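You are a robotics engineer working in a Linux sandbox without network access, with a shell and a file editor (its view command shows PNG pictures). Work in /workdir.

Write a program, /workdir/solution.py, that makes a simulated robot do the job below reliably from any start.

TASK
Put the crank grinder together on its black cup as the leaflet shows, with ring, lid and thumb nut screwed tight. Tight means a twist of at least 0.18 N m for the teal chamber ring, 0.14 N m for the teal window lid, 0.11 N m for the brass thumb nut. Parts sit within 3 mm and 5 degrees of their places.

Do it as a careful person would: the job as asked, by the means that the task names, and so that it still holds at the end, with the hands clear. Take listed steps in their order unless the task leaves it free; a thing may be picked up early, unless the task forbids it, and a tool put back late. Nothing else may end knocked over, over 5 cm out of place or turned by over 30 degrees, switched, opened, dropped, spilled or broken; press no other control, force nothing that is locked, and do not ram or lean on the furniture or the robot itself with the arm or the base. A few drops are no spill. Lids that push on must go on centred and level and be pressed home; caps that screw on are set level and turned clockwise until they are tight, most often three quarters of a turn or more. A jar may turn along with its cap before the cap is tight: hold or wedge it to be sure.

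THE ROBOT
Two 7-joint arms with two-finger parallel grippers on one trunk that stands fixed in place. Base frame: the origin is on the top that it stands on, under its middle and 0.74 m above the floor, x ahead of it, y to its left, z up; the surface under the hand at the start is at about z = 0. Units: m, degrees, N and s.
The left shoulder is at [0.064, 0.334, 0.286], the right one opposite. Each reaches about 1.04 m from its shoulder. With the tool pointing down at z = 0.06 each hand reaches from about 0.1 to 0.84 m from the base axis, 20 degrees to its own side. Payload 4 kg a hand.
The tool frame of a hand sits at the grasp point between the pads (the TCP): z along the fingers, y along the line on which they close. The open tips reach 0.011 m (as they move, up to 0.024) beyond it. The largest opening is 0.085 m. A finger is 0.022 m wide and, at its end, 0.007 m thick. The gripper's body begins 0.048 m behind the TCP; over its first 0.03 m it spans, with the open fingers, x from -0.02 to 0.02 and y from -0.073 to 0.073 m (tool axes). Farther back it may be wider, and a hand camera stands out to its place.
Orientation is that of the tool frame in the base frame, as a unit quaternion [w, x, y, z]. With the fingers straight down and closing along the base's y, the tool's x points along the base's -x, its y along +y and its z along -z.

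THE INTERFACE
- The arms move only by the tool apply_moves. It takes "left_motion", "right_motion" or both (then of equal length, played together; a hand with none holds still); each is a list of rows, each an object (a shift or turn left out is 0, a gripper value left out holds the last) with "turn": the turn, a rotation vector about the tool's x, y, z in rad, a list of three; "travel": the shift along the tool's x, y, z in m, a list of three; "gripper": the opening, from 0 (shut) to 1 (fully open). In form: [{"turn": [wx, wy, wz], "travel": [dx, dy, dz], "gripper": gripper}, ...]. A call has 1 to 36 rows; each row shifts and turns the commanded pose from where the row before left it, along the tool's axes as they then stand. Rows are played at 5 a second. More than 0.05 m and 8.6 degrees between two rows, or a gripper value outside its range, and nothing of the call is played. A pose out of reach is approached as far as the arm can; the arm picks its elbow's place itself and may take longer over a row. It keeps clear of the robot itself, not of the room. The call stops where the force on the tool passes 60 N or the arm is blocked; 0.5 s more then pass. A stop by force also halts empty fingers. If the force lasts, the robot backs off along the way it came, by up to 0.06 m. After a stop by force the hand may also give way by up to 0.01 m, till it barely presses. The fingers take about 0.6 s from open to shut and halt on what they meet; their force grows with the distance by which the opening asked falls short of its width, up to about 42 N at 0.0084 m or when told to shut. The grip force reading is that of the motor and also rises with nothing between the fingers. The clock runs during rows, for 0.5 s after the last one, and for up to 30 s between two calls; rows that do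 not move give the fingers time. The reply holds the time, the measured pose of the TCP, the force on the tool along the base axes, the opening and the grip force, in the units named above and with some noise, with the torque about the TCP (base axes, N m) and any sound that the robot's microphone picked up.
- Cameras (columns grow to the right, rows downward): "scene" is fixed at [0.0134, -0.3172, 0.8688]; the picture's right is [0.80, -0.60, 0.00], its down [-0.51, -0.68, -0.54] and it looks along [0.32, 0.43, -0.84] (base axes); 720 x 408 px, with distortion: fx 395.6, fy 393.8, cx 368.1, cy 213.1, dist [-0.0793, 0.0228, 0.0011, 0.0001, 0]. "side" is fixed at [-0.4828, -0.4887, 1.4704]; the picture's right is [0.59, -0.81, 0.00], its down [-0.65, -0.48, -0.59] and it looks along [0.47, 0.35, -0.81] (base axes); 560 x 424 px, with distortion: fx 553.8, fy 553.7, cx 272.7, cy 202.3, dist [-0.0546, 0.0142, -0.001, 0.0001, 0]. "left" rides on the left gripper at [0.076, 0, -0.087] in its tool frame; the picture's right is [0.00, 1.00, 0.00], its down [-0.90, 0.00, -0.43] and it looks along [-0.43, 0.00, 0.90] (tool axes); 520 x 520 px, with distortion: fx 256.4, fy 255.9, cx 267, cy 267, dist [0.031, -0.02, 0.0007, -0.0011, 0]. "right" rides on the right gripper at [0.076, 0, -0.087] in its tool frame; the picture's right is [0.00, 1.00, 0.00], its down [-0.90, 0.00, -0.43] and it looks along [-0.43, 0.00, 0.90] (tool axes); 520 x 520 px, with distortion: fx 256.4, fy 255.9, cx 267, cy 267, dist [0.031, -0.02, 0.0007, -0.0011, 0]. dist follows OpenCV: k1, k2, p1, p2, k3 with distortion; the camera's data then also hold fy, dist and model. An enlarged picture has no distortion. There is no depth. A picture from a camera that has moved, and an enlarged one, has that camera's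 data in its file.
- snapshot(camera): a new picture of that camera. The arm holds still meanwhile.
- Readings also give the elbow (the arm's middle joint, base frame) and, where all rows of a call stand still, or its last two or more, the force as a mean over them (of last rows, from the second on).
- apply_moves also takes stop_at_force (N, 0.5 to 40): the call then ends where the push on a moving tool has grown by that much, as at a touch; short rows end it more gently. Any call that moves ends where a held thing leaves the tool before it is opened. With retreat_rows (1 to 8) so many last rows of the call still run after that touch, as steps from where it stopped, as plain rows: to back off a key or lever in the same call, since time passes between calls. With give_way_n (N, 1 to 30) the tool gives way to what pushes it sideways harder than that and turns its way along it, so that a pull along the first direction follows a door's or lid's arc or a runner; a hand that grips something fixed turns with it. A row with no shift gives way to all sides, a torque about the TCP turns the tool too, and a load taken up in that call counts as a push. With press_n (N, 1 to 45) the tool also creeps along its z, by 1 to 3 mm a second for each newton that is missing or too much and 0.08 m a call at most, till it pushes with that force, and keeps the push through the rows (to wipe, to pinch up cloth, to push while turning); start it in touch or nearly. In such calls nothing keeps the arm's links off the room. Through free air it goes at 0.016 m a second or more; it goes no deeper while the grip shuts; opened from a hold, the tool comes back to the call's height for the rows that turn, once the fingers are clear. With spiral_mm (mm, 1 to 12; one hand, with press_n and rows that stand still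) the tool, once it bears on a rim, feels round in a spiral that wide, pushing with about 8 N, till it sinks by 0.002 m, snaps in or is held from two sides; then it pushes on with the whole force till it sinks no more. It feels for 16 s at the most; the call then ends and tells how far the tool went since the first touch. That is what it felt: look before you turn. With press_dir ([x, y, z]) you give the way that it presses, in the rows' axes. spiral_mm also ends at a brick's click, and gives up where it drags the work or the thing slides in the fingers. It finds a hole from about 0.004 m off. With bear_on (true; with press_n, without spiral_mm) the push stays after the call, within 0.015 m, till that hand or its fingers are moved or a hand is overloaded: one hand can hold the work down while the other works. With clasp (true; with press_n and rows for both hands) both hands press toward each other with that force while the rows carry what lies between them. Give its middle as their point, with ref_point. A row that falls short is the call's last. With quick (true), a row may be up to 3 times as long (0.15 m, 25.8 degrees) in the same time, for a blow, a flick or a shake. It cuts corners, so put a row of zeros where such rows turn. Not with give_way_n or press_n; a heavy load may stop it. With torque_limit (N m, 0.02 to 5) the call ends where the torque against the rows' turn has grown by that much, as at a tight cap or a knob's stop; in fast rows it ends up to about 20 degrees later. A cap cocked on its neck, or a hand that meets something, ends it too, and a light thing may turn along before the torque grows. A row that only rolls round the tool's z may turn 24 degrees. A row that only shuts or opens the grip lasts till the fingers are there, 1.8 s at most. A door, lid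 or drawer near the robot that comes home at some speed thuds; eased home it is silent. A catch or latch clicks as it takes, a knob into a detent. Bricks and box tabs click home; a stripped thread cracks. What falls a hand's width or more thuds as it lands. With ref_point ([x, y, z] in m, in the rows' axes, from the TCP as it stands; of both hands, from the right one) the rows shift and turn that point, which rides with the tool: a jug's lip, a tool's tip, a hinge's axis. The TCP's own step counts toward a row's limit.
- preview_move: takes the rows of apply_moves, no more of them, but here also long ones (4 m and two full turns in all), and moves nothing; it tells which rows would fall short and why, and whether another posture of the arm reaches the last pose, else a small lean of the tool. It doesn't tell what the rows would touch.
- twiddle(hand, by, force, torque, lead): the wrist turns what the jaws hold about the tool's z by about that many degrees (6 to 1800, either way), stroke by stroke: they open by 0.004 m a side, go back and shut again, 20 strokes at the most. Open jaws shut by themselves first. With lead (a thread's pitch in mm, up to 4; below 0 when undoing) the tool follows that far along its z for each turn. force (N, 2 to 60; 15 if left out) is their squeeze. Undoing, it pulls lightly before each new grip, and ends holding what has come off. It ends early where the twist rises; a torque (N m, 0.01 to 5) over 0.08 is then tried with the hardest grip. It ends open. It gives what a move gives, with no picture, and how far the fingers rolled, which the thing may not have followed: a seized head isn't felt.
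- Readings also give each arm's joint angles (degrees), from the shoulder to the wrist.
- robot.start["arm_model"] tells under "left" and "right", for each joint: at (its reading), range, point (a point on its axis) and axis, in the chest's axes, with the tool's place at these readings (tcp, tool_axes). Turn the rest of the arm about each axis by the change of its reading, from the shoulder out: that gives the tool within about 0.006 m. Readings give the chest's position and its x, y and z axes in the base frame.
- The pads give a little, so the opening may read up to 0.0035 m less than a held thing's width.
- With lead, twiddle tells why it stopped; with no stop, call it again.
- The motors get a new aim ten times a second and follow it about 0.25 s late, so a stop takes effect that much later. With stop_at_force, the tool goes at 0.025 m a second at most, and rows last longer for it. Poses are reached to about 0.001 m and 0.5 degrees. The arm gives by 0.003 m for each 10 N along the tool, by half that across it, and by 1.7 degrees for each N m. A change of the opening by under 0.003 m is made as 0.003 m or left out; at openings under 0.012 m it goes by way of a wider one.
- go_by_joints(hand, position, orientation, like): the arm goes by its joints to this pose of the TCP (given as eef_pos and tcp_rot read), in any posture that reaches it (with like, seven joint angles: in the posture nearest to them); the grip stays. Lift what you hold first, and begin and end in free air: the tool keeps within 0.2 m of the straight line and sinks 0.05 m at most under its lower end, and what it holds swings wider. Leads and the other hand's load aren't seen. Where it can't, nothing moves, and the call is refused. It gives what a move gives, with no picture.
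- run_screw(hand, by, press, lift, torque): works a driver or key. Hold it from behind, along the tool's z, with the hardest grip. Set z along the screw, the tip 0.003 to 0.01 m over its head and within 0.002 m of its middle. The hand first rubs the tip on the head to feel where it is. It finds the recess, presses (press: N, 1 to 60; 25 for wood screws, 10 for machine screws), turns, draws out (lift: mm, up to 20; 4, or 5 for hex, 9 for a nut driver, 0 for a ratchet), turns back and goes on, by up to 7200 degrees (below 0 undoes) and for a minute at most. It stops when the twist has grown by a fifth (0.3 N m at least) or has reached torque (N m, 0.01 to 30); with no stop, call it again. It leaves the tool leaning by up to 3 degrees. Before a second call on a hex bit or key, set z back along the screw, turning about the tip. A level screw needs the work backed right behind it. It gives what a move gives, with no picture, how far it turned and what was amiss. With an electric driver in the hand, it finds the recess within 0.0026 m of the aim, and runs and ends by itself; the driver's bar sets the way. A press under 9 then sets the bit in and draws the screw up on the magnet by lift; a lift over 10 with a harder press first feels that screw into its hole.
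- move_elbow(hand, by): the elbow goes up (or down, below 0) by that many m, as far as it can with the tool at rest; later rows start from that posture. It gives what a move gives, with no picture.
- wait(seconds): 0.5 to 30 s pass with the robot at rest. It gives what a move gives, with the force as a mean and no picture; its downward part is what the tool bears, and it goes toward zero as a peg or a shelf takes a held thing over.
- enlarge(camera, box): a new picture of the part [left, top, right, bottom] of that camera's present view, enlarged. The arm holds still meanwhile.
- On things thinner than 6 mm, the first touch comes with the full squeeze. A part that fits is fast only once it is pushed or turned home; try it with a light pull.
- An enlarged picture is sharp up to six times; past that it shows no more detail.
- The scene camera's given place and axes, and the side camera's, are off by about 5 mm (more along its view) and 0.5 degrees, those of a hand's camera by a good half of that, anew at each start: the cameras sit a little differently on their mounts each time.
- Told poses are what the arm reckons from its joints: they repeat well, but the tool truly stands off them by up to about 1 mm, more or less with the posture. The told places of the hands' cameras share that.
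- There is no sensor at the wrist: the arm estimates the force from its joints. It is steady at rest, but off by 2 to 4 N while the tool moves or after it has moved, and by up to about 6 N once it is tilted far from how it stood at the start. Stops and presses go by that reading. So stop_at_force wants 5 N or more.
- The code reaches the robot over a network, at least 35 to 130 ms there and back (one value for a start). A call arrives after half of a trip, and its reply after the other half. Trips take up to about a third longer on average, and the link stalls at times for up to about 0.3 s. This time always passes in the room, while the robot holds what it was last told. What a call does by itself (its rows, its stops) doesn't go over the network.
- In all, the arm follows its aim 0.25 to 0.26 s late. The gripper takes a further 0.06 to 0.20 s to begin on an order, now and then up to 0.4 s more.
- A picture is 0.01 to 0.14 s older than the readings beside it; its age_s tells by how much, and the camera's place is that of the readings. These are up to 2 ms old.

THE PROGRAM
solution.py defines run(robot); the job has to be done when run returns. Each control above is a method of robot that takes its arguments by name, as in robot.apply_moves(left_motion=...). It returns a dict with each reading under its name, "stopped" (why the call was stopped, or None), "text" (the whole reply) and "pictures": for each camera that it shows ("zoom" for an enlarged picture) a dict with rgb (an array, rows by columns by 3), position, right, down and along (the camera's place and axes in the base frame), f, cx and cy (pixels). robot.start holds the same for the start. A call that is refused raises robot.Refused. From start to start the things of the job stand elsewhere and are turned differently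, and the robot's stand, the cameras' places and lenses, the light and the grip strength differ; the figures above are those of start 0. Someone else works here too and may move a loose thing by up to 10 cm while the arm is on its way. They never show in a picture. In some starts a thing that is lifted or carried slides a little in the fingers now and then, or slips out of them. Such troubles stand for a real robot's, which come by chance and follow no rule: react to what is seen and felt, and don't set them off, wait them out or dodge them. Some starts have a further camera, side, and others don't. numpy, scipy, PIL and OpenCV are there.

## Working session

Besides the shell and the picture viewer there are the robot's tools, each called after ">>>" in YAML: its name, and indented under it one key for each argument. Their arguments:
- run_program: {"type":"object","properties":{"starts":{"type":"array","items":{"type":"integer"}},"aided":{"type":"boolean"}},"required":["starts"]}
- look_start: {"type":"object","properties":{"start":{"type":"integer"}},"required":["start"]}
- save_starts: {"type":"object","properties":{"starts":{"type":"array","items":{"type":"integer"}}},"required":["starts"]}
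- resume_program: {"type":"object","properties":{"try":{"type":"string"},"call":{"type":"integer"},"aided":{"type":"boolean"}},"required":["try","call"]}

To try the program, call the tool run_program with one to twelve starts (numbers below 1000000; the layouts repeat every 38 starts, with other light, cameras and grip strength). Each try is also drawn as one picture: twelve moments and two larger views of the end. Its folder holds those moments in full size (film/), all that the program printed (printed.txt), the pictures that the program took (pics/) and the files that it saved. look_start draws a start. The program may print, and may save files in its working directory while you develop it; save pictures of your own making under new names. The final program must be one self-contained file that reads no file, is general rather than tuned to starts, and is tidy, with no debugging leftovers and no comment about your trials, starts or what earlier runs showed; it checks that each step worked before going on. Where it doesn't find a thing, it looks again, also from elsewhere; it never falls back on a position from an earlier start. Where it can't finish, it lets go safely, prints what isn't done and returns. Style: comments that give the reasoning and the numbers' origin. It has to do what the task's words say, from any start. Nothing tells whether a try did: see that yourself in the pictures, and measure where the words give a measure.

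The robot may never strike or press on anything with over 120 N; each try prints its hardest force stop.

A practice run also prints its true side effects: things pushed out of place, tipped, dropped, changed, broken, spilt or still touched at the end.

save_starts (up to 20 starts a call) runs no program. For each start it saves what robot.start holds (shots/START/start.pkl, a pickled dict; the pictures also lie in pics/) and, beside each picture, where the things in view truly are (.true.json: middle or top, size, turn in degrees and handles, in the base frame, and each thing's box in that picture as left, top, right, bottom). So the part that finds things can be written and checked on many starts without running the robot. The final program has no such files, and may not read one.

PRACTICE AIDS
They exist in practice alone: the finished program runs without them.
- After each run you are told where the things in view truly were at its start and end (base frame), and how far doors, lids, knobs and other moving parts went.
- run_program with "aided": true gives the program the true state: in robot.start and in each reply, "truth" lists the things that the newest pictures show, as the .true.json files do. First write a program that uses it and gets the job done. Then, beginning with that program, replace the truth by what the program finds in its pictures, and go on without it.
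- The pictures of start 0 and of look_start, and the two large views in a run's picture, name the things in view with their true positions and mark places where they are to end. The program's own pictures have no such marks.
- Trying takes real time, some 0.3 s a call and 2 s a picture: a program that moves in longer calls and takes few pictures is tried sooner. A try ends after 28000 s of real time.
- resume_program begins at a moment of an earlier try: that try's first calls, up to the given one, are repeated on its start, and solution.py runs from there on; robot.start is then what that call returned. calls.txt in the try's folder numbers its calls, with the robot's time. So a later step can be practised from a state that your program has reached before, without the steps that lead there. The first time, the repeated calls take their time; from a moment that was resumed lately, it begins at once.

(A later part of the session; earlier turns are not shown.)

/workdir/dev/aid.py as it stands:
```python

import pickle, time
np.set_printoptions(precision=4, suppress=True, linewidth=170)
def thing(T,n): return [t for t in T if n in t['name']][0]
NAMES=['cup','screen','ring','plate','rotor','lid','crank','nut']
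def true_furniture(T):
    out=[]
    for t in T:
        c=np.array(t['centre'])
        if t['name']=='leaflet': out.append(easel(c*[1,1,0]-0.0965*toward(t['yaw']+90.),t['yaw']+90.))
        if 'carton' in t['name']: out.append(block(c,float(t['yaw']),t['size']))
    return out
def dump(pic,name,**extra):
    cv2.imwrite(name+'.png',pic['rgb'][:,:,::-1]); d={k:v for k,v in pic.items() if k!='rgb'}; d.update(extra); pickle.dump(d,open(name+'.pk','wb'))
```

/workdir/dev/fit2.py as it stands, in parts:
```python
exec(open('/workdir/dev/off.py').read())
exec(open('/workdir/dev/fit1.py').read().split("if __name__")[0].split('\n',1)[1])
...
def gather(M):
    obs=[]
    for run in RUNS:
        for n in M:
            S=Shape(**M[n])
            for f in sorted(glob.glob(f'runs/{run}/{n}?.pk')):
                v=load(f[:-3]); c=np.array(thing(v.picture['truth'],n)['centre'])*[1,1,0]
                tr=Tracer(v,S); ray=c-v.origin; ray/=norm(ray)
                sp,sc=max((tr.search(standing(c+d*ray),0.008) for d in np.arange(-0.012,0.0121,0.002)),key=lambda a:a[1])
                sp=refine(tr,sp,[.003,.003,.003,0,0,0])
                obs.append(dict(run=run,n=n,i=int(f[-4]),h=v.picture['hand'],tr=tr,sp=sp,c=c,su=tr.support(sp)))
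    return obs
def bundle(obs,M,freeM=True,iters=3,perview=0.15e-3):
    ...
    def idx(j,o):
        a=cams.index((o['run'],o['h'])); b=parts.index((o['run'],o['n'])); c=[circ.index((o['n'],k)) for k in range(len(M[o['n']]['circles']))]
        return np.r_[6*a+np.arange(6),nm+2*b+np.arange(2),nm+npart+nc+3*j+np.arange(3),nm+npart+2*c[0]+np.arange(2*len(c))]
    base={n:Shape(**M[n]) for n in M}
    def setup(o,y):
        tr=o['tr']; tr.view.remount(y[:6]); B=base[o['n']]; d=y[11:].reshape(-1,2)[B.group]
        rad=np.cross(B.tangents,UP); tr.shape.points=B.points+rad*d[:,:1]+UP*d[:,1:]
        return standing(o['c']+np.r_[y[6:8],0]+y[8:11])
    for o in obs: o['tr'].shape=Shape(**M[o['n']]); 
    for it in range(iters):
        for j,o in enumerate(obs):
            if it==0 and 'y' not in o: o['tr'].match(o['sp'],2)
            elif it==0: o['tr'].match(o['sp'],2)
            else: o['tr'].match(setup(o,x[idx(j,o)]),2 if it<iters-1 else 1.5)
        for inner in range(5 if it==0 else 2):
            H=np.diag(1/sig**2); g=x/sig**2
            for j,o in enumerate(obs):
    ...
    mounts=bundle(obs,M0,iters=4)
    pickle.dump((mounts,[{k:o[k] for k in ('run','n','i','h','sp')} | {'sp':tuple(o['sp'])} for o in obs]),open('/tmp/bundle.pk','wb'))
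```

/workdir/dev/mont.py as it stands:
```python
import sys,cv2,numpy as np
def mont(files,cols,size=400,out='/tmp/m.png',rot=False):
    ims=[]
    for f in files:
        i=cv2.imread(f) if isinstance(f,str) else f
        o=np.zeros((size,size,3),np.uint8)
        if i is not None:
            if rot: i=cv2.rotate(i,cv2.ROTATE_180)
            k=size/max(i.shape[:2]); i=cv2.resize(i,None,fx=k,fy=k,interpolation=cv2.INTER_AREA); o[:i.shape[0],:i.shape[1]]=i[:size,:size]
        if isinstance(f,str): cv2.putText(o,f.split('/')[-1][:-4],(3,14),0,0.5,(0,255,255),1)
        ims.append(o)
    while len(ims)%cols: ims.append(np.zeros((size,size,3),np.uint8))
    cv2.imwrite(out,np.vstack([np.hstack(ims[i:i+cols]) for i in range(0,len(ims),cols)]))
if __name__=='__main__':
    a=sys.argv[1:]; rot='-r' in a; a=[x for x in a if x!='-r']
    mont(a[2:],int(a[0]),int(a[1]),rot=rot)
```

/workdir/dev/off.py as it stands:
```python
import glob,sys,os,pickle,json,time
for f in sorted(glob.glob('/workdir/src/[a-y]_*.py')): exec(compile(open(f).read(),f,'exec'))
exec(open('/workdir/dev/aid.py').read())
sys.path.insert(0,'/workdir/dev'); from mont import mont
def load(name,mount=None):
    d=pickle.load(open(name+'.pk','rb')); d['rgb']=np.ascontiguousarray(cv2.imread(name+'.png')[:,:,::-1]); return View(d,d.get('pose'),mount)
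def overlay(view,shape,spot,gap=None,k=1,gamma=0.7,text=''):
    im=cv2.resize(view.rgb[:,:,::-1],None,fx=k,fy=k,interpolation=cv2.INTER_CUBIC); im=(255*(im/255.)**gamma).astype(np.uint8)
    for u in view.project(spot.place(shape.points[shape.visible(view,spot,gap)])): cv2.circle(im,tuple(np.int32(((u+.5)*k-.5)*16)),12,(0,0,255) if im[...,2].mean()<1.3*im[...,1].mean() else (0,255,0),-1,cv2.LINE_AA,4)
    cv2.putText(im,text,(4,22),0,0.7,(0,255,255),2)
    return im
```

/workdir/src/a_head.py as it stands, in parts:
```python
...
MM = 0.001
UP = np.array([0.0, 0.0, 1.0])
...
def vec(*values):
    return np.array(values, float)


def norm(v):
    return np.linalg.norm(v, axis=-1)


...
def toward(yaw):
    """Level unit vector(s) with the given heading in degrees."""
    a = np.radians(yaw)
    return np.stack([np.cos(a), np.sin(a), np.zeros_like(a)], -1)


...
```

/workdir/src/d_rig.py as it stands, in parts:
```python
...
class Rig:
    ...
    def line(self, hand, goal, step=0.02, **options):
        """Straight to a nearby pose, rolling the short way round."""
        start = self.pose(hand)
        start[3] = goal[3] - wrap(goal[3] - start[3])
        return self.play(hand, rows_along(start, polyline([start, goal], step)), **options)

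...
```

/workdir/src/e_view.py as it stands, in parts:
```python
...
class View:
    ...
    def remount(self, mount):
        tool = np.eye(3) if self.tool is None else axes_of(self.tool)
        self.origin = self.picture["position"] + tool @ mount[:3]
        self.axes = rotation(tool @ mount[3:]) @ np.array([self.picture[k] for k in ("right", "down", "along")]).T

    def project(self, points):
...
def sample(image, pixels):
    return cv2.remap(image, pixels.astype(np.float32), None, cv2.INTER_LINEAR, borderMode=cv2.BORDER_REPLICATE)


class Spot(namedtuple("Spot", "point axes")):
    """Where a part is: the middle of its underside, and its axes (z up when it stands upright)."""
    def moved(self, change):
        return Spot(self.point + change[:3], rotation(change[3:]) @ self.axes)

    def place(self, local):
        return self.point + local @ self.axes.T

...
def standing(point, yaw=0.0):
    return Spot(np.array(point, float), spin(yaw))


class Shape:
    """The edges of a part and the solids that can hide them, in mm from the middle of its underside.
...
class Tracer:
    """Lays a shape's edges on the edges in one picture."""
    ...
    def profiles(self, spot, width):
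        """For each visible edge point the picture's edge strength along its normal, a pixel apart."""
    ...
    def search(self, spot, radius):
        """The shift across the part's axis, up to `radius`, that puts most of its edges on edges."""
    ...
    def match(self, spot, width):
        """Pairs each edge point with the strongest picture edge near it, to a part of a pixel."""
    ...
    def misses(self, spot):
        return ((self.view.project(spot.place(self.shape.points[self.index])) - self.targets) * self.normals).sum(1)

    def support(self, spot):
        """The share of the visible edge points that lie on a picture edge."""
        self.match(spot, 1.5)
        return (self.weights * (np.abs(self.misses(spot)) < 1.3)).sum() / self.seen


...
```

```bash
cd /workdir; sed -i "s/Shape(\*\*M\[n\])/mk(M[n])/g; s/Shape(\*\*M\[o\['n'\]\])/mk(M[o['n']])/; s/^RUNS=/mk=lambda m:Shape(**{k:v for k,v in m.items() if k!='fix'})\nRUNS=/" dev/fit2.py; time python3 dev/fit2.py
```

```text
[0.7  0.56 0.56 0.68 0.72 0.99 0.98 0.79 0.97 0.96 0.71 0.78 0.74 0.85 0.81 0.87 0.92 0.91 0.87 0.83 0.78 0.89 0.83 0.64 0.7  0.94 0.99 0.98 0.97 0.98 0.7  0.85 0.91
 0.55 0.73 0.57 0.59 0.53 0.64 0.78 1.   1.   0.94 0.98 0.94 0.81 0.8  0.77 0.83 0.85 0.91 0.86 0.87 0.84 0.8  0.81 0.85 0.89 0.88 0.96 0.94 0.99 0.89 0.9  0.7  0.73
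 0.96 0.64 0.74 0.63 0.62 0.62 0.63 0.7  0.92 0.98 0.99 0.91 0.87 0.8  0.81 0.65 0.81 0.85 0.85 0.91 0.92 0.86 0.85 0.85 0.82 0.85 0.83 0.78 0.86 0.86 0.75 0.78 0.78
 0.63 0.98 0.85 0.54 0.53]
('008_start18', 'left') [ 2.2767  1.9918 -7.5503] [-0.3197 -0.1237  0.1001]
('008_start18', 'right') [ 0.7273 -0.1546  2.5041] [ 0.1248  0.029  -0.2603]
('008_start4', 'left') [-0.3161 -0.7917 -1.7713] [-0.0469  0.3774  0.1704]
('008_start4', 'right') [ 0.5474 -0.8164 -5.6046] [-0.1419 -0.0066  0.2405]
('008_start9', 'left') [ 2.392  -0.4128 -3.6404] [-0.3648  0.2514 -0.05  ]
('008_start9', 'right') [ 0.7921 -1.4551 -3.4873] [-0.0174  0.572  -0.3671]
part dev 0.32810281694255833 view dev [0.1381 0.1127 0.1216]
cup [(28.18, 14.98), (21.95, 20.34), (24.83, 20.16)] [0.83 0.79 0.86 0.86 0.84 0.8  0.84 0.8  0.8  0.78 0.7  0.81 0.83 0.84 0.84]
screen [(24.5, 11.72), (18.46, 12.0)] [0.99 0.99 1.   1.   0.99 1.   1.   1.   1.   1.   0.99 0.98 1.   0.99 0.97]
ring [(28.24, 26.59), (21.96, 32.26), (24.61, 31.85)] [0.83 0.84 0.8  0.86 0.85 0.86 0.92 0.83 0.87 0.86 0.84 0.78 0.85 0.82]
plate [(24.56, 15.16), (22.25, 15.4), (1.5, 14.6)] [0.96 0.98 0.99 0.94 0.91 0.94 0.98 0.97 0.94 0.93 0.96 0.98 0.99 0.93 0.95]
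rotor [(21.5, 10.4), (6.04, 21.3), (2.0, 41.0)] [0.95 0.98 1.   0.88 0.87 0.84 0.91 1.   0.97 0.94 0.95 0.95 0.99 0.89 0.92]
lid [(28.0, 21.4), (22.41, 22.5), (9.65, 22.5), (6.62, 22.68)] [1.   1.   1.   1.   0.99 1.   0.96 1.   0.9  0.91 0.94 0.93 1.   0.84 0.92]
nut [(9.47, 12.0), (3.42, 11.37)] [0.87 0.82 0.96 0.85 0.77 0.91 0.74 0.95 0.93 0.84 0.86 0.84 0.92 0.86 0.81]
real	0m15.405s
user	0m26.633s
sys	0m0.372s
```

```bash
cd /workdir; cat > dev/fit3.py <<'E'
exec(open('/workdir/dev/off.py').read())
mounts,obs=pickle.load(open('/tmp/bundle.pk','rb'))
box={'cup':(18,30,10,23),'screen':(15,27,2,14),'ring':(18,30,22,35),'plate':(18,27,8,18),'rotor':(0,23,6,43),'lid':(4,30,16,25),'nut':(1,12,8,14)}
ims=[]
for n,(r0,r1,z0,z1) in box.items():
    st=0.05 if n not in('rotor','lid') else 0.1
    rs=np.arange(r0,r1,st); zs=np.arange(z1,z0,-st); acc=np.zeros((len(zs),len(rs))); cnt=0
    for o in obs:
        if o['n']!=n: continue
        v=load(f"runs/{o['run']}/{n}{o['i']}",mounts[o['run'],o['h']]); sp=Spot(*o['sp'])
        im=cv2.GaussianBlur(np.log(v.rgb.astype(np.float32)+20),(0,0),0.7); gx=cv2.Sobel(im,5,1,0,scale=1/8); gy=cv2.Sobel(im,5,0,1,scale=1/8)
        for a in np.arange(0,360,10.):
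            P=sp.place((rs[None,:,None]*toward(a)+zs[:,None,None]*UP)*MM); u=v.project(P); t=v.project(P[len(zs)//2,-1]+1e-4*toward(a+90))-u[len(zs)//2,-1]; t/=norm(t)
            acc+=np.minimum(norm(sample(gx,u)*t[1]-sample(gy,u)*t[0]),0.12)**0.7; cnt+=1
    acc/=cnt; a=(acc-acc.min())/(acc.max()-acc.min()); k=620/max(acc.shape)
    im=cv2.applyColorMap(cv2.resize((255*a).astype(np.uint8),None,fx=k,fy=k,interpolation=cv2.INTER_CUBIC),cv2.COLORMAP_TURBO)
    for r in range(r0,r1,1 if st<0.1 else 2): x=int((r-r0+st/2)/st*k); cv2.line(im,(x,0),(x,8),(255,255,255)); cv2.putText(im,str(r),(x-8,20),0,0.4,(255,255,255))
    for z in range(z0+1,z1,1 if st<0.1 else 2): y=int((z1-z+st/2)/st*k); cv2.line(im,(0,y),(8,y),(255,255,255)); cv2.putText(im,str(z),(10,y+4),0,0.4,(255,255,255))
    cv2.putText(im,n,(40,45),0,0.7,(255,255,255)); ims.append(im)
    from scipy.ndimage import maximum_filter
    pk=np.argwhere((a==maximum_filter(a,int(0.7/st)))&(a>0.25)); print(n,sorted([(round(float(rs[j]),2),round(float(zs[i]),2),round(float(acc[i,j]),3)) for i,j in pk],key=lambda t:-t[2])[:12])
mont(ims,3,620)
E
time python3 dev/fit3.py
```

```text
cup [(27.95, 15.55, 0.221), (28.3, 14.9, 0.214), (25.15, 20.4, 0.211), (21.95, 20.55, 0.209), (24.8, 19.95, 0.208), (22.1, 19.65, 0.207), (22.8, 21.25, 0.205), (24.05, 21.65, 0.201), (28.55, 12.65, 0.182), (24.55, 18.5, 0.169), (25.15, 17.45, 0.164), (24.9, 16.25, 0.163)]
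screen [(18.4, 12.3, 0.227), (18.4, 12.25, 0.227), (18.4, 12.2, 0.227), (18.35, 12.15, 0.227), (18.4, 12.15, 0.227), (18.45, 12.15, 0.227), (18.35, 12.1, 0.227), (18.4, 12.1, 0.227), (18.45, 12.1, 0.227), (18.35, 12.05, 0.227), (18.4, 12.05, 0.227), (18.45, 12.05, 0.227)]
ring [(21.85, 32.75, 0.227), (21.85, 32.7, 0.227), (21.9, 32.7, 0.227), (21.85, 32.65, 0.227), (21.9, 32.65, 0.227), (21.8, 32.6, 0.227), (21.85, 32.6, 0.227), (21.9, 32.6, 0.227), (21.95, 32.6, 0.227), (21.8, 32.55, 0.227), (21.85, 32.55, 0.227), (21.9, 32.55, 0.227)]
plate [(24.65, 15.4, 0.224), (22.9, 16.1, 0.212), (22.3, 15.5, 0.209), (22.4, 14.75, 0.207), (23.9, 16.55, 0.203), (23.15, 13.85, 0.174), (23.4, 17.55, 0.172), (23.7, 12.75, 0.167), (25.5, 10.3, 0.16), (24.9, 11.75, 0.158), (25.6, 9.6, 0.158), (25.7, 8.7, 0.157)]
rotor [(21.6, 10.5, 0.227), (2.0, 41.3, 0.212), (6.1, 21.0, 0.2), (6.1, 22.0, 0.199), (3.0, 39.7, 0.184), (5.8, 23.1, 0.178), (4.2, 29.8, 0.174), (5.5, 22.4, 0.168), (3.0, 30.4, 0.166), (6.1, 11.7, 0.164), (0.0, 21.8, 0.162), (5.5, 25.3, 0.158)]
lid [(22.3, 23.0, 0.227), (22.2, 22.9, 0.227), (22.3, 22.9, 0.227), (22.2, 22.8, 0.227), (22.3, 22.8, 0.227), (22.4, 22.8, 0.227), (9.8, 22.7, 0.227), (22.2, 22.7, 0.227), (22.3, 22.7, 0.227), (22.4, 22.7, 0.227), (22.5, 22.7, 0.227), (9.7, 22.6, 0.227)]
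nut [(3.45, 11.45, 0.227), (3.45, 11.4, 0.227), (3.45, 11.35, 0.227), (3.45, 11.3, 0.227), (3.45, 11.25, 0.227), (3.45, 11.2, 0.227), (3.45, 11.15, 0.227), (10.0, 11.2, 0.22), (9.45, 12.05, 0.216), (2.75, 9.65, 0.125), (1.0, 8.05, 0.087)]
real	0m16.159s
user	0m16.165s
sys	0m0.133s
```

View /tmp/m.png

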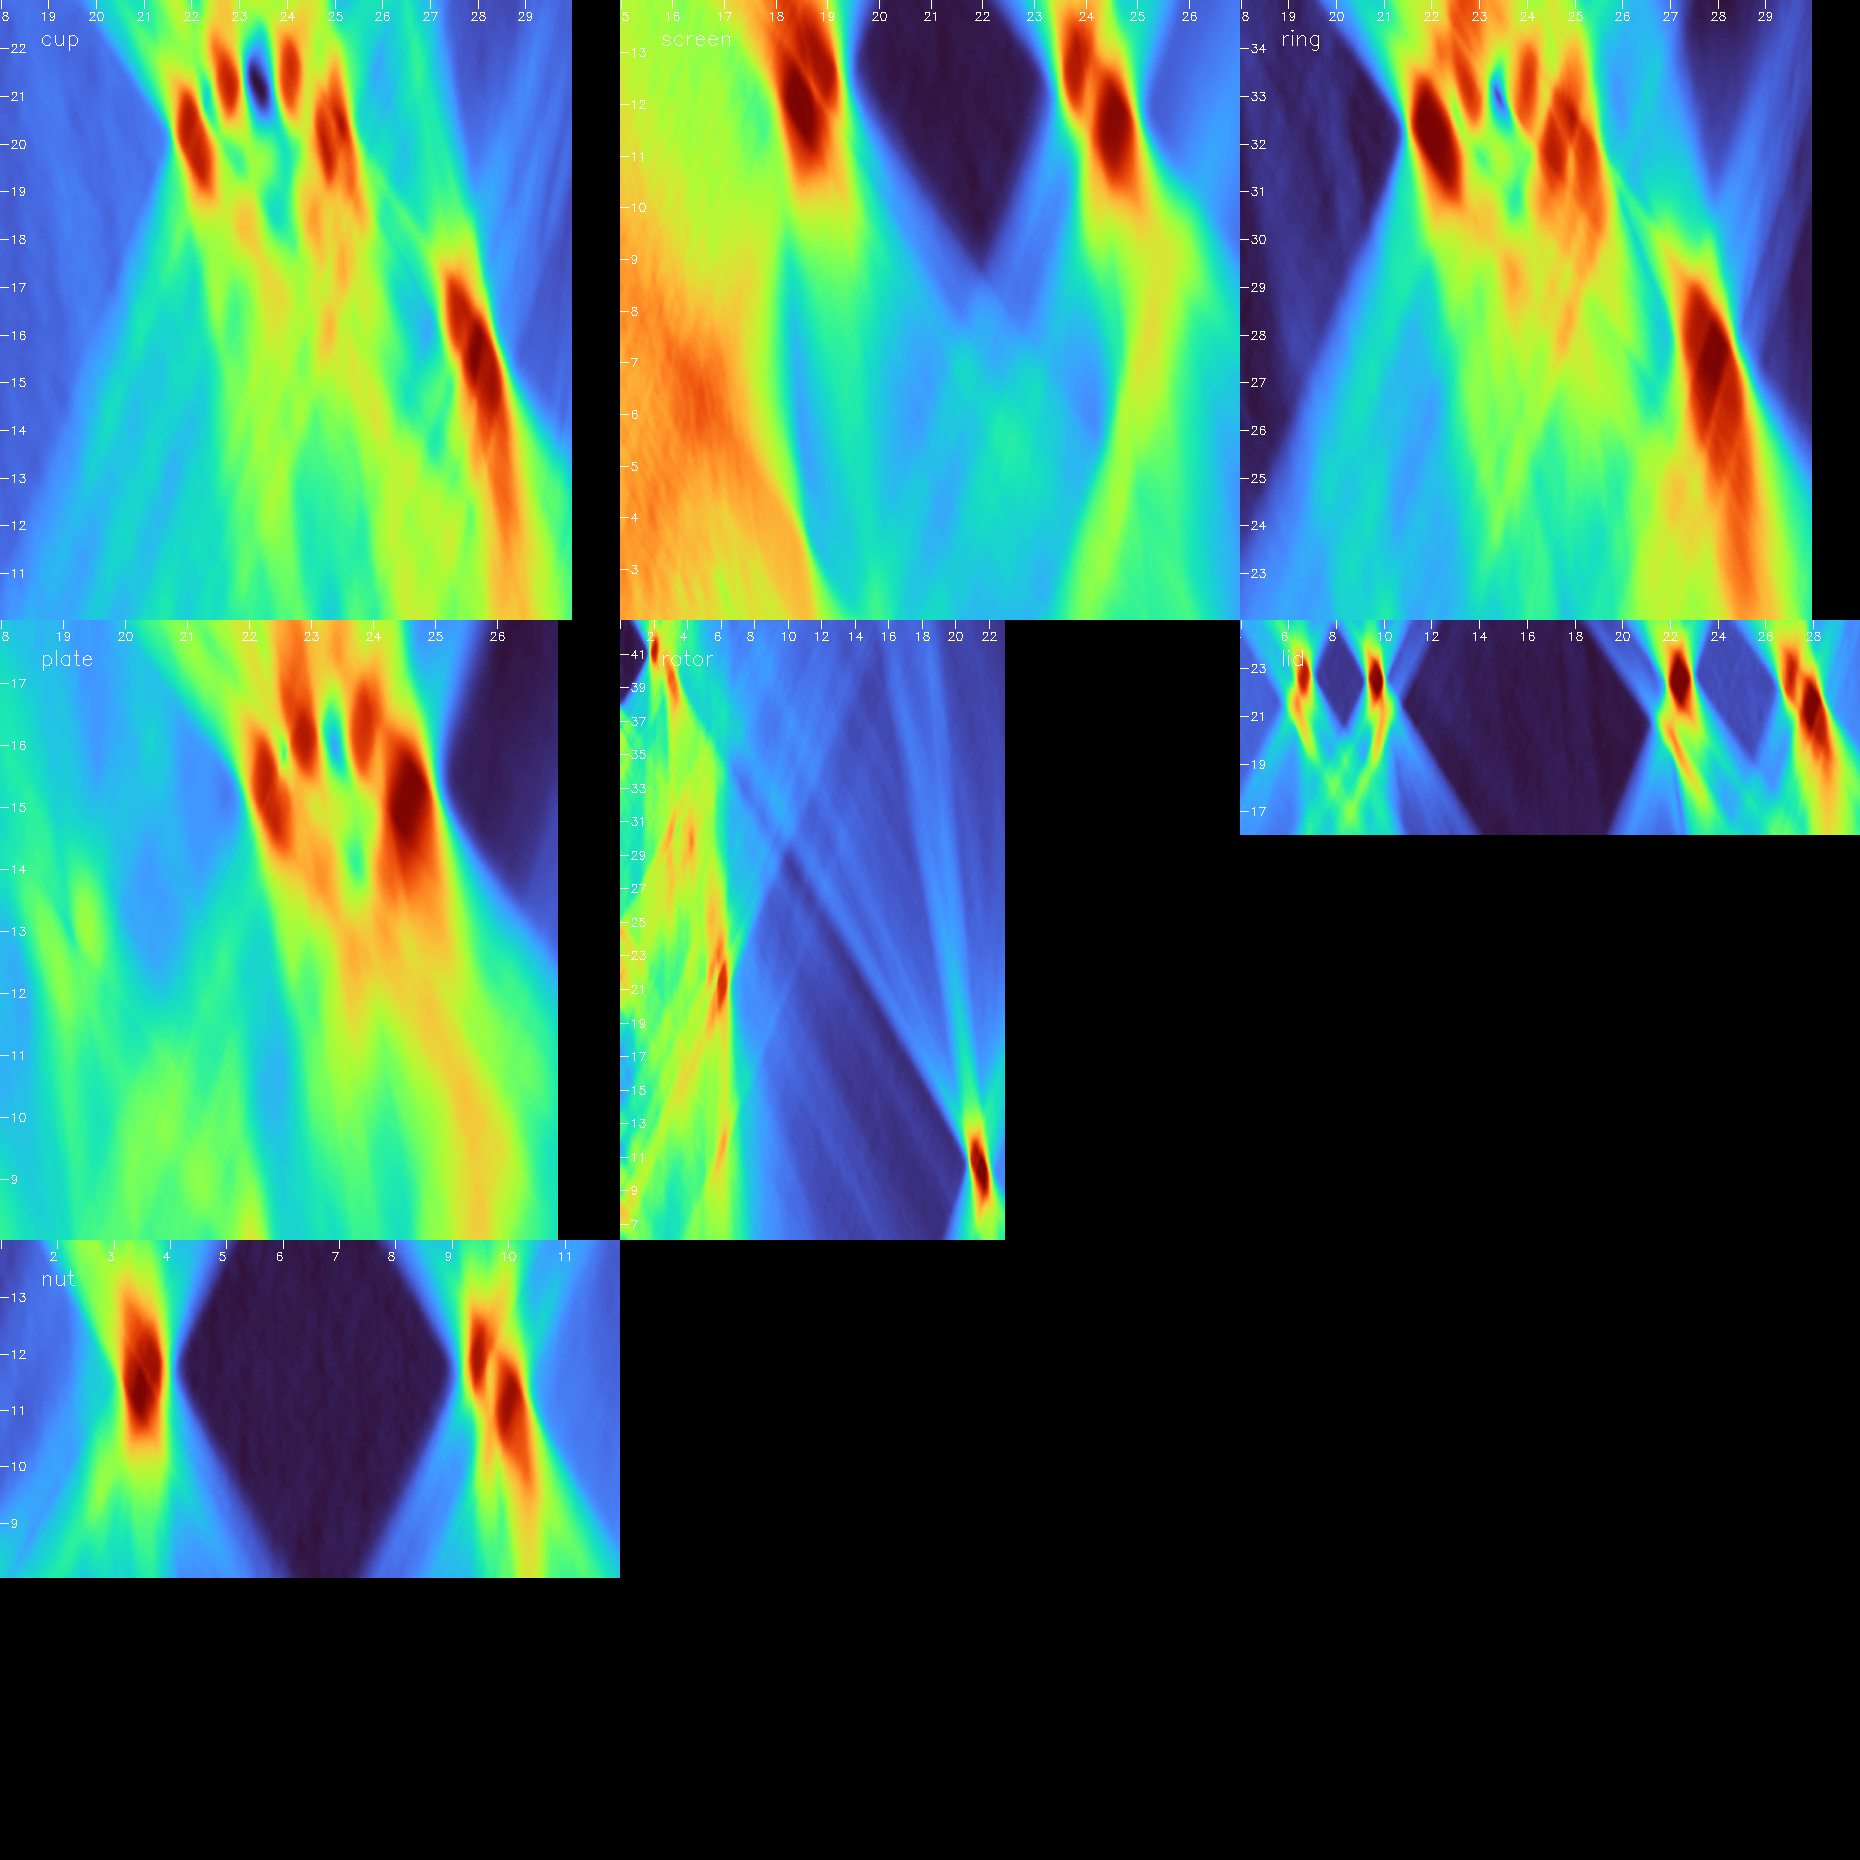

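```bash
cd /workdir; python3 dev/mont.py 5 390 runs/008_start{4,9,18}/crank?.png runs/008_start9/rotor?.png
```

```text
(no output)
```

View /tmp/m.png

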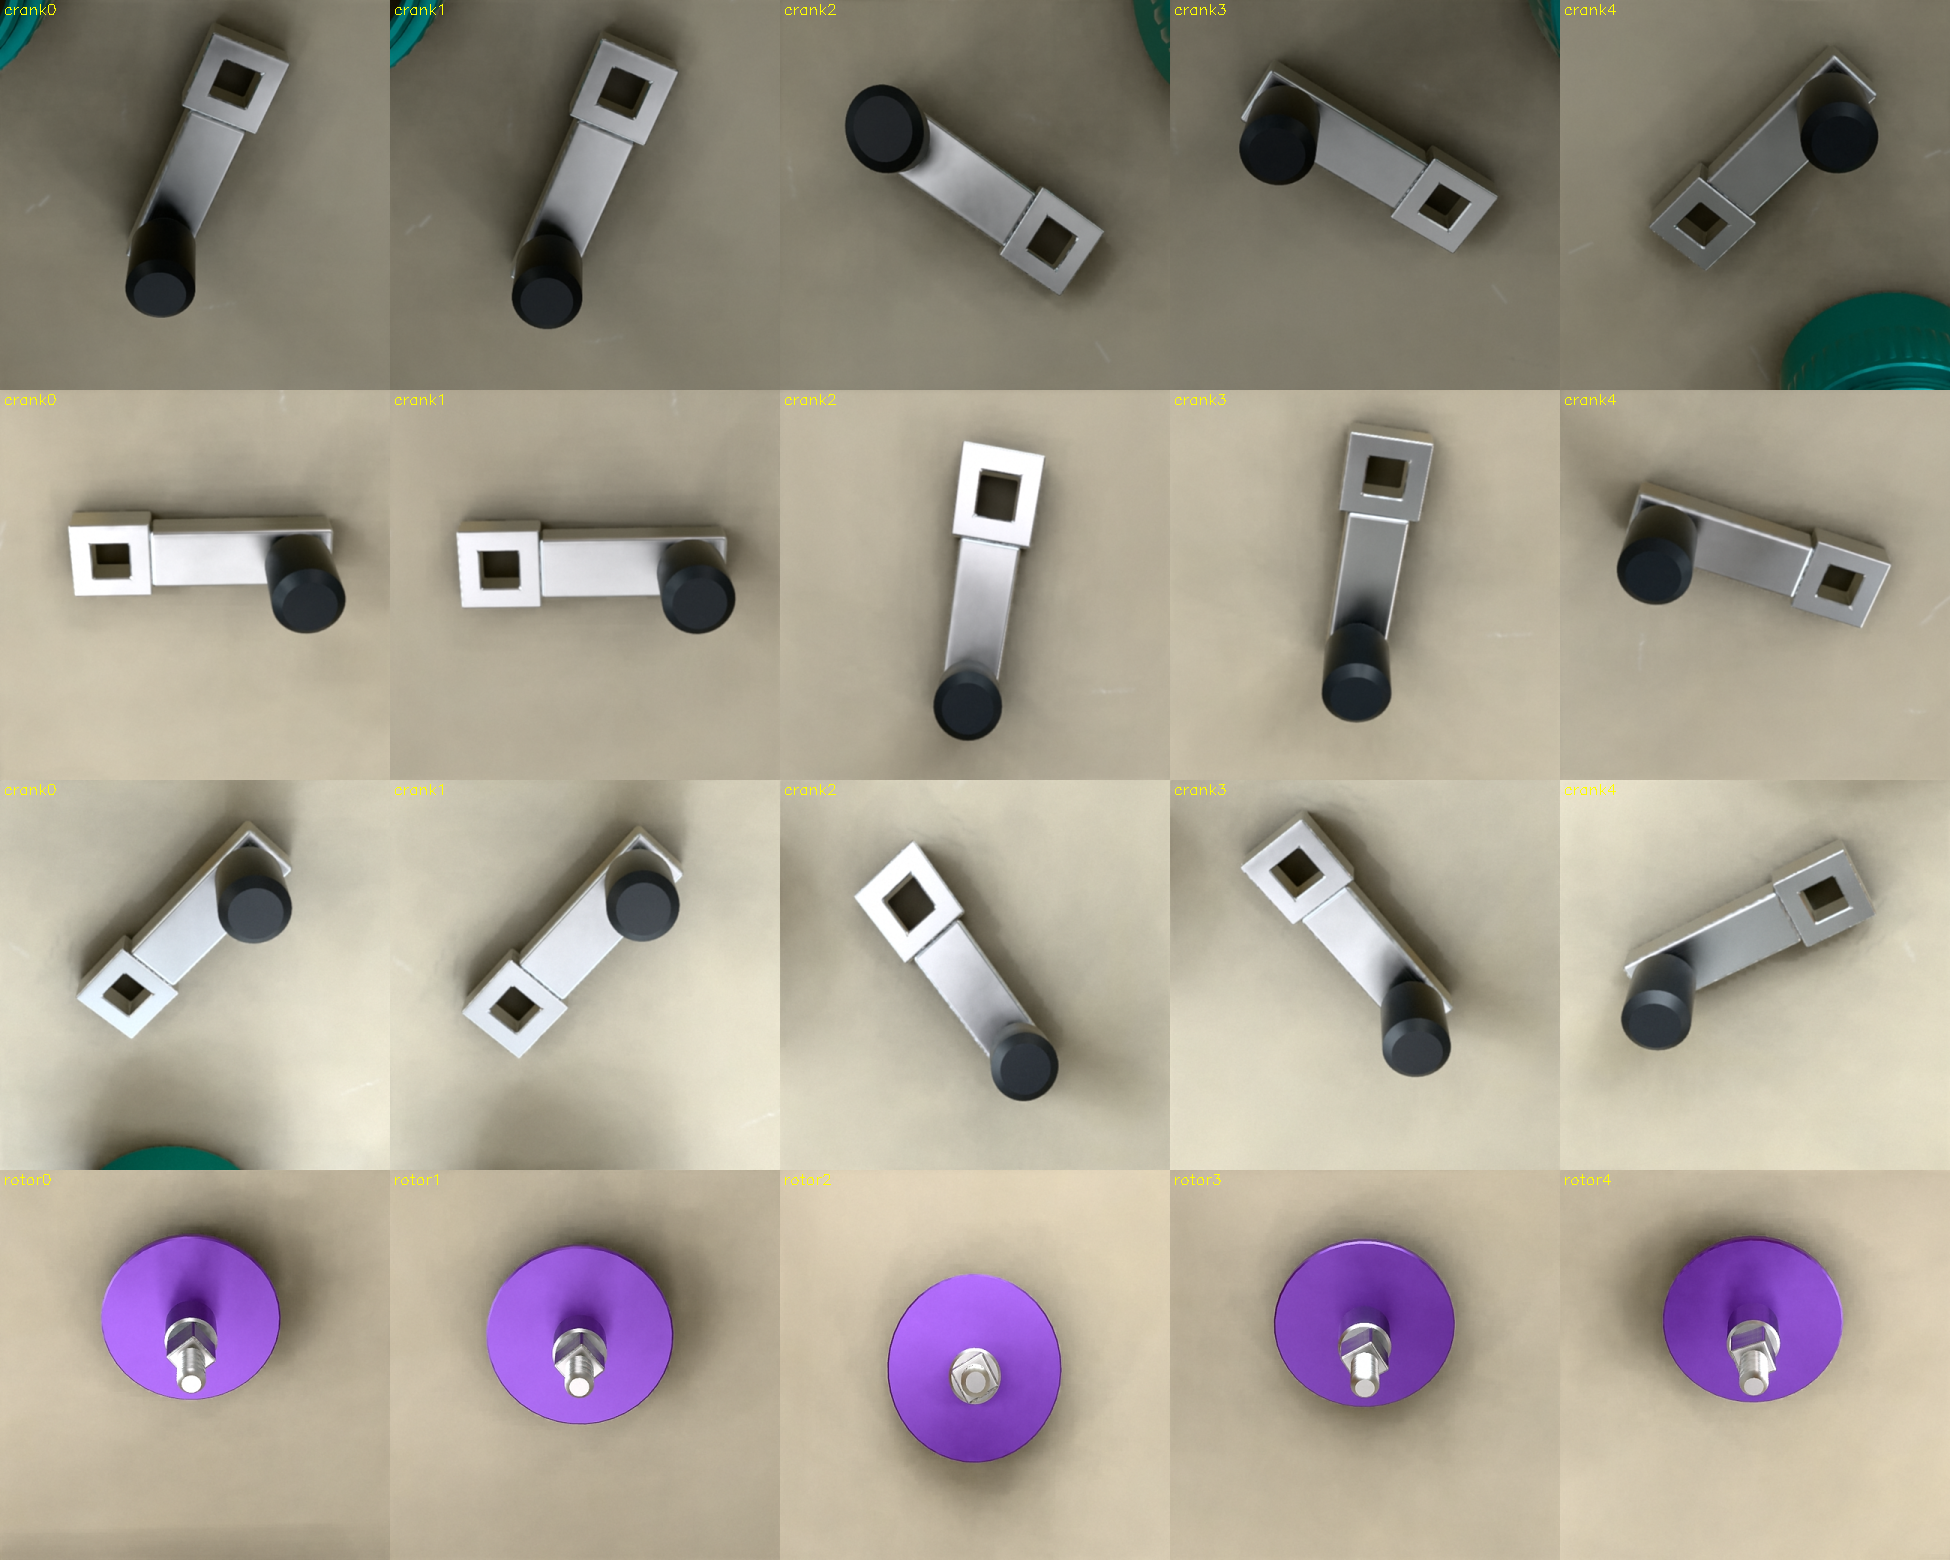

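```bash
cd /workdir; cat > dev/fit4.py <<'E'
exec(open('/workdir/dev/off.py').read())
mounts,robs=pickle.load(open('/tmp/bundle.pk','rb'))
def square(h,z): return [(h,h,z,-h,h,z),(-h,h,z,-h,-h,z),(-h,-h,z,h,-h,z),(h,-h,z,h,h,z)]
def crank(p):
    a,za,b,zb,w,zw,kx,r1,z1,r2,z2=p
    S=Shape.__new__(Shape)
    pts=[];tg=[]
    for l in square(a,za)+square(b,zb)+[(10,w,zw,46,w,zw),(10,-w,zw,46,-w,zw)]:
        A,B=vec(*l[:3]),vec(*l[3:]); pts.append(np.linspace(A,B,20)[1:-1]); tg.append(np.tile((B-A)/norm(B-A),(18,1)))
    for r,z in((r1,z1),(r2,z2)):
        ar=np.arange(0,360,10.); pts.append(r*toward(ar)+vec(kx,0,z)); tg.append(toward(ar+90))
    S.points=np.concatenate(pts)*MM; S.tangents=np.concatenate(tg); S.tubes=np.array([[0,6.8,8,27.5,42]])*MM
    return S
p=vec(9,8,4.6,8,6,7,42,7,28,5.2,30)
obs=[]
for run in ('008_start4','008_start9','008_start18'):
    for i in range(5):
        v=load(f'runs/{run}/crank{i}'); v.remount(mounts[run,v.picture['hand']]); t=thing(v.picture['truth'],'crank'); yaw=t['yaw']
        c=np.array(t['centre'])*[1,1,0]-0.0205*toward(yaw); tr=Tracer(v,crank(p)); sp,_=tr.search(standing(c,yaw),0.003); obs.append([tr,standing(c,yaw),sp,run])
runs=sorted({o[3] for o in obs}); x=np.r_[p,np.zeros(9)]
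def place(o,x): j=11+3*runs.index(o[3]); return o[1].moved(vec(x[j]*MM,x[j+1]*MM,0,0,0,np.radians(x[j+2])))
for it,w in enumerate((5,4,3,2,2,1.5,1.5)):
    for o in obs: o[0].shape=crank(x[:11]); o[0].match(o[2] if it==0 else place(o,x),w)
    def f(x):
        S=crank(x[:11]); r=[]
        for o in obs: o[0].shape=S; r.append(o[0].weights*o[0].misses(place(o,x)))
        return np.concatenate(r)
    x=least_squares(f,x,loss='cauchy').x; print(x)
for o in obs: o[0].shape=crank(x[:11])
print([round(o[0].support(place(o,x)),2) for o in obs])
ims=[overlay(o[0].view,o[0].shape,place(o,x)) for o in obs[::2]]
# rotor square: edge score against yaw
for o in robs:
    if o['n']!='rotor': continue
    v=load(f"runs/{o['run']}/rotor{o['i']}",mounts[o['run'],o['h']]); sp=Spot(*o['sp']); ty=thing(v.picture['truth'],'rotor')['yaw']
    best=[]
    for h,z in ((4,29.9),):
        S=Shape(lines=square(h,z)+square(4,22),tubes=[(0,3,0,40.5),(0,3.9,0,29)]); tr=Tracer(v,S); sc=[]
        for a in np.arange(-45,45,1.):
            s=tr.profiles(standing(sp.point,ty+a),1)[3]; sc.append((np.minimum(s,0.15)**0.5).mean())
        sc=np.array(sc); best.append((int(sc.argmax()-45),round(float(sc.max()),3),round(float(np.median(sc)),3)))
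    print(o['run'],o['i'],best)
mont(ims,4,480)
E
time python3 dev/fit4.py
```

```text
[ 8.9334  7.7281  4.3934  7.6957  6.6183  7.3974 42.1165  7.4783 28.1421  5.5231 30.5157 -0.1831 -0.211  -0.4436  0.3471 -0.1318 -0.2224 -0.2423 -0.1348  0.3477]
[ 8.9247  7.7368  4.394   7.6957  6.7523  7.4037 42.1271  7.4814 28.1528  5.5632 30.6755 -0.1561 -0.2294 -0.4675  0.348  -0.1434 -0.2613 -0.2198 -0.158   0.372 ]
[ 8.9249  7.7414  4.3959  7.7057  6.7835  7.3647 42.1258  7.481  28.1541  5.5507 30.6282 -0.1628 -0.2279 -0.4638  0.3507 -0.1481 -0.2711 -0.2202 -0.1663  0.3854]
[ 8.9227  7.7263  4.3968  7.7071  6.7898  7.3376 42.1238  7.4801 28.1526  5.5368 30.5564 -0.1669 -0.2247 -0.4657  0.3491 -0.149  -0.2448 -0.23   -0.1705  0.3951]
[ 8.9233  7.7243  4.3966  7.707   6.7909  7.3356 42.1234  7.4798 28.1518  5.5337 30.5393 -0.1673 -0.225  -0.4678  0.3487 -0.149  -0.2442 -0.2317 -0.1716  0.3923]
[ 8.9244  7.7222  4.3944  7.7061  6.7927  7.3348 42.1203  7.4784 28.1527  5.5296 30.515  -0.1687 -0.225  -0.4702  0.3487 -0.1495 -0.242  -0.2376 -0.1753  0.3941]
[ 8.9249  7.7214  4.3943  7.7066  6.7927  7.3345 42.1202  7.4782 28.1521  5.5277 30.5047 -0.1693 -0.2245 -0.4706  0.3483 -0.151  -0.2383 -0.2379 -0.1756  0.3922]
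[np.float32(0.48), np.float32(0.71), np.float32(0.48), np.float32(0.99), np.float32(0.97), np.float32(0.86), np.float32(0.83), np.float32(0.74), np.float32(0.82), np.float32(0.61), np.float32(0.86), np.float32(0.91), np.float32(0.81), np.float32(0.5), np.float32(0.59)]
008_start4 0 [(-1, 0.349, 0.25)]
008_start4 1 [(0, 0.336, 0.234)]
008_start4 2 [(1, 0.281, 0.211)]
008_start4 3 [(-1, 0.32, 0.223)]
008_start4 4 [(-1, 0.334, 0.232)]
008_start9 0 [(-1, 0.326, 0.234)]
008_start9 1 [(-1, 0.324, 0.227)]
008_start9 2 [(-2, 0.311, 0.223)]
008_start9 3 [(0, 0.323, 0.219)]
008_start9 4 [(0, 0.342, 0.219)]
008_start18 0 [(-3, 0.291, 0.206)]
008_start18 1 [(0, 0.325, 0.217)]
008_start18 2 [(1, 0.293, 0.207)]
008_start18 3 [(0, 0.33, 0.207)]
008_start18 4 [(0, 0.342, 0.227)]
real	0m2.964s
user	0m4.158s
sys	0m0.080s
```

View /tmp/m.png

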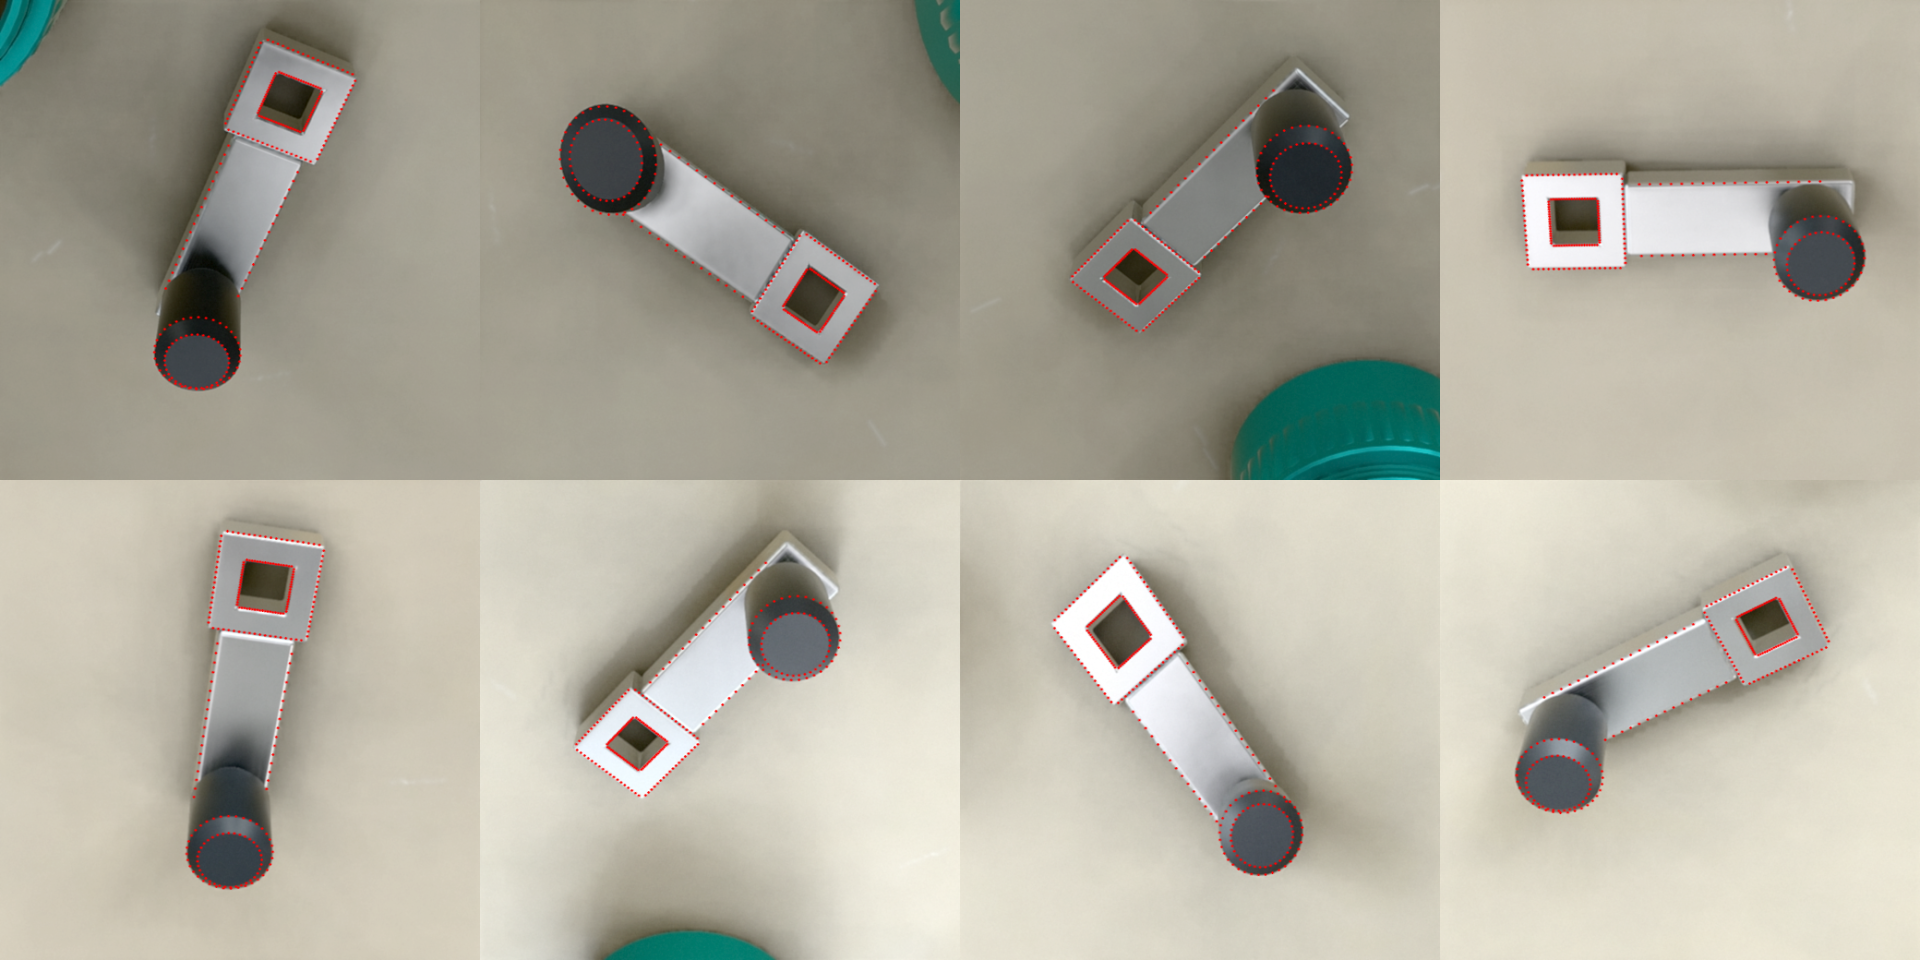

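```bash
cd /workdir; python3 dev/mont.py 3 640 start0/pics/000_scene.png start0/pics/000_side.png runs/008_start4/survey_scene.png runs/008_start4/survey_side.png runs/008_start4/survey_left0.png runs/008_start4/survey_right0.png
```

```text
(no output)
```

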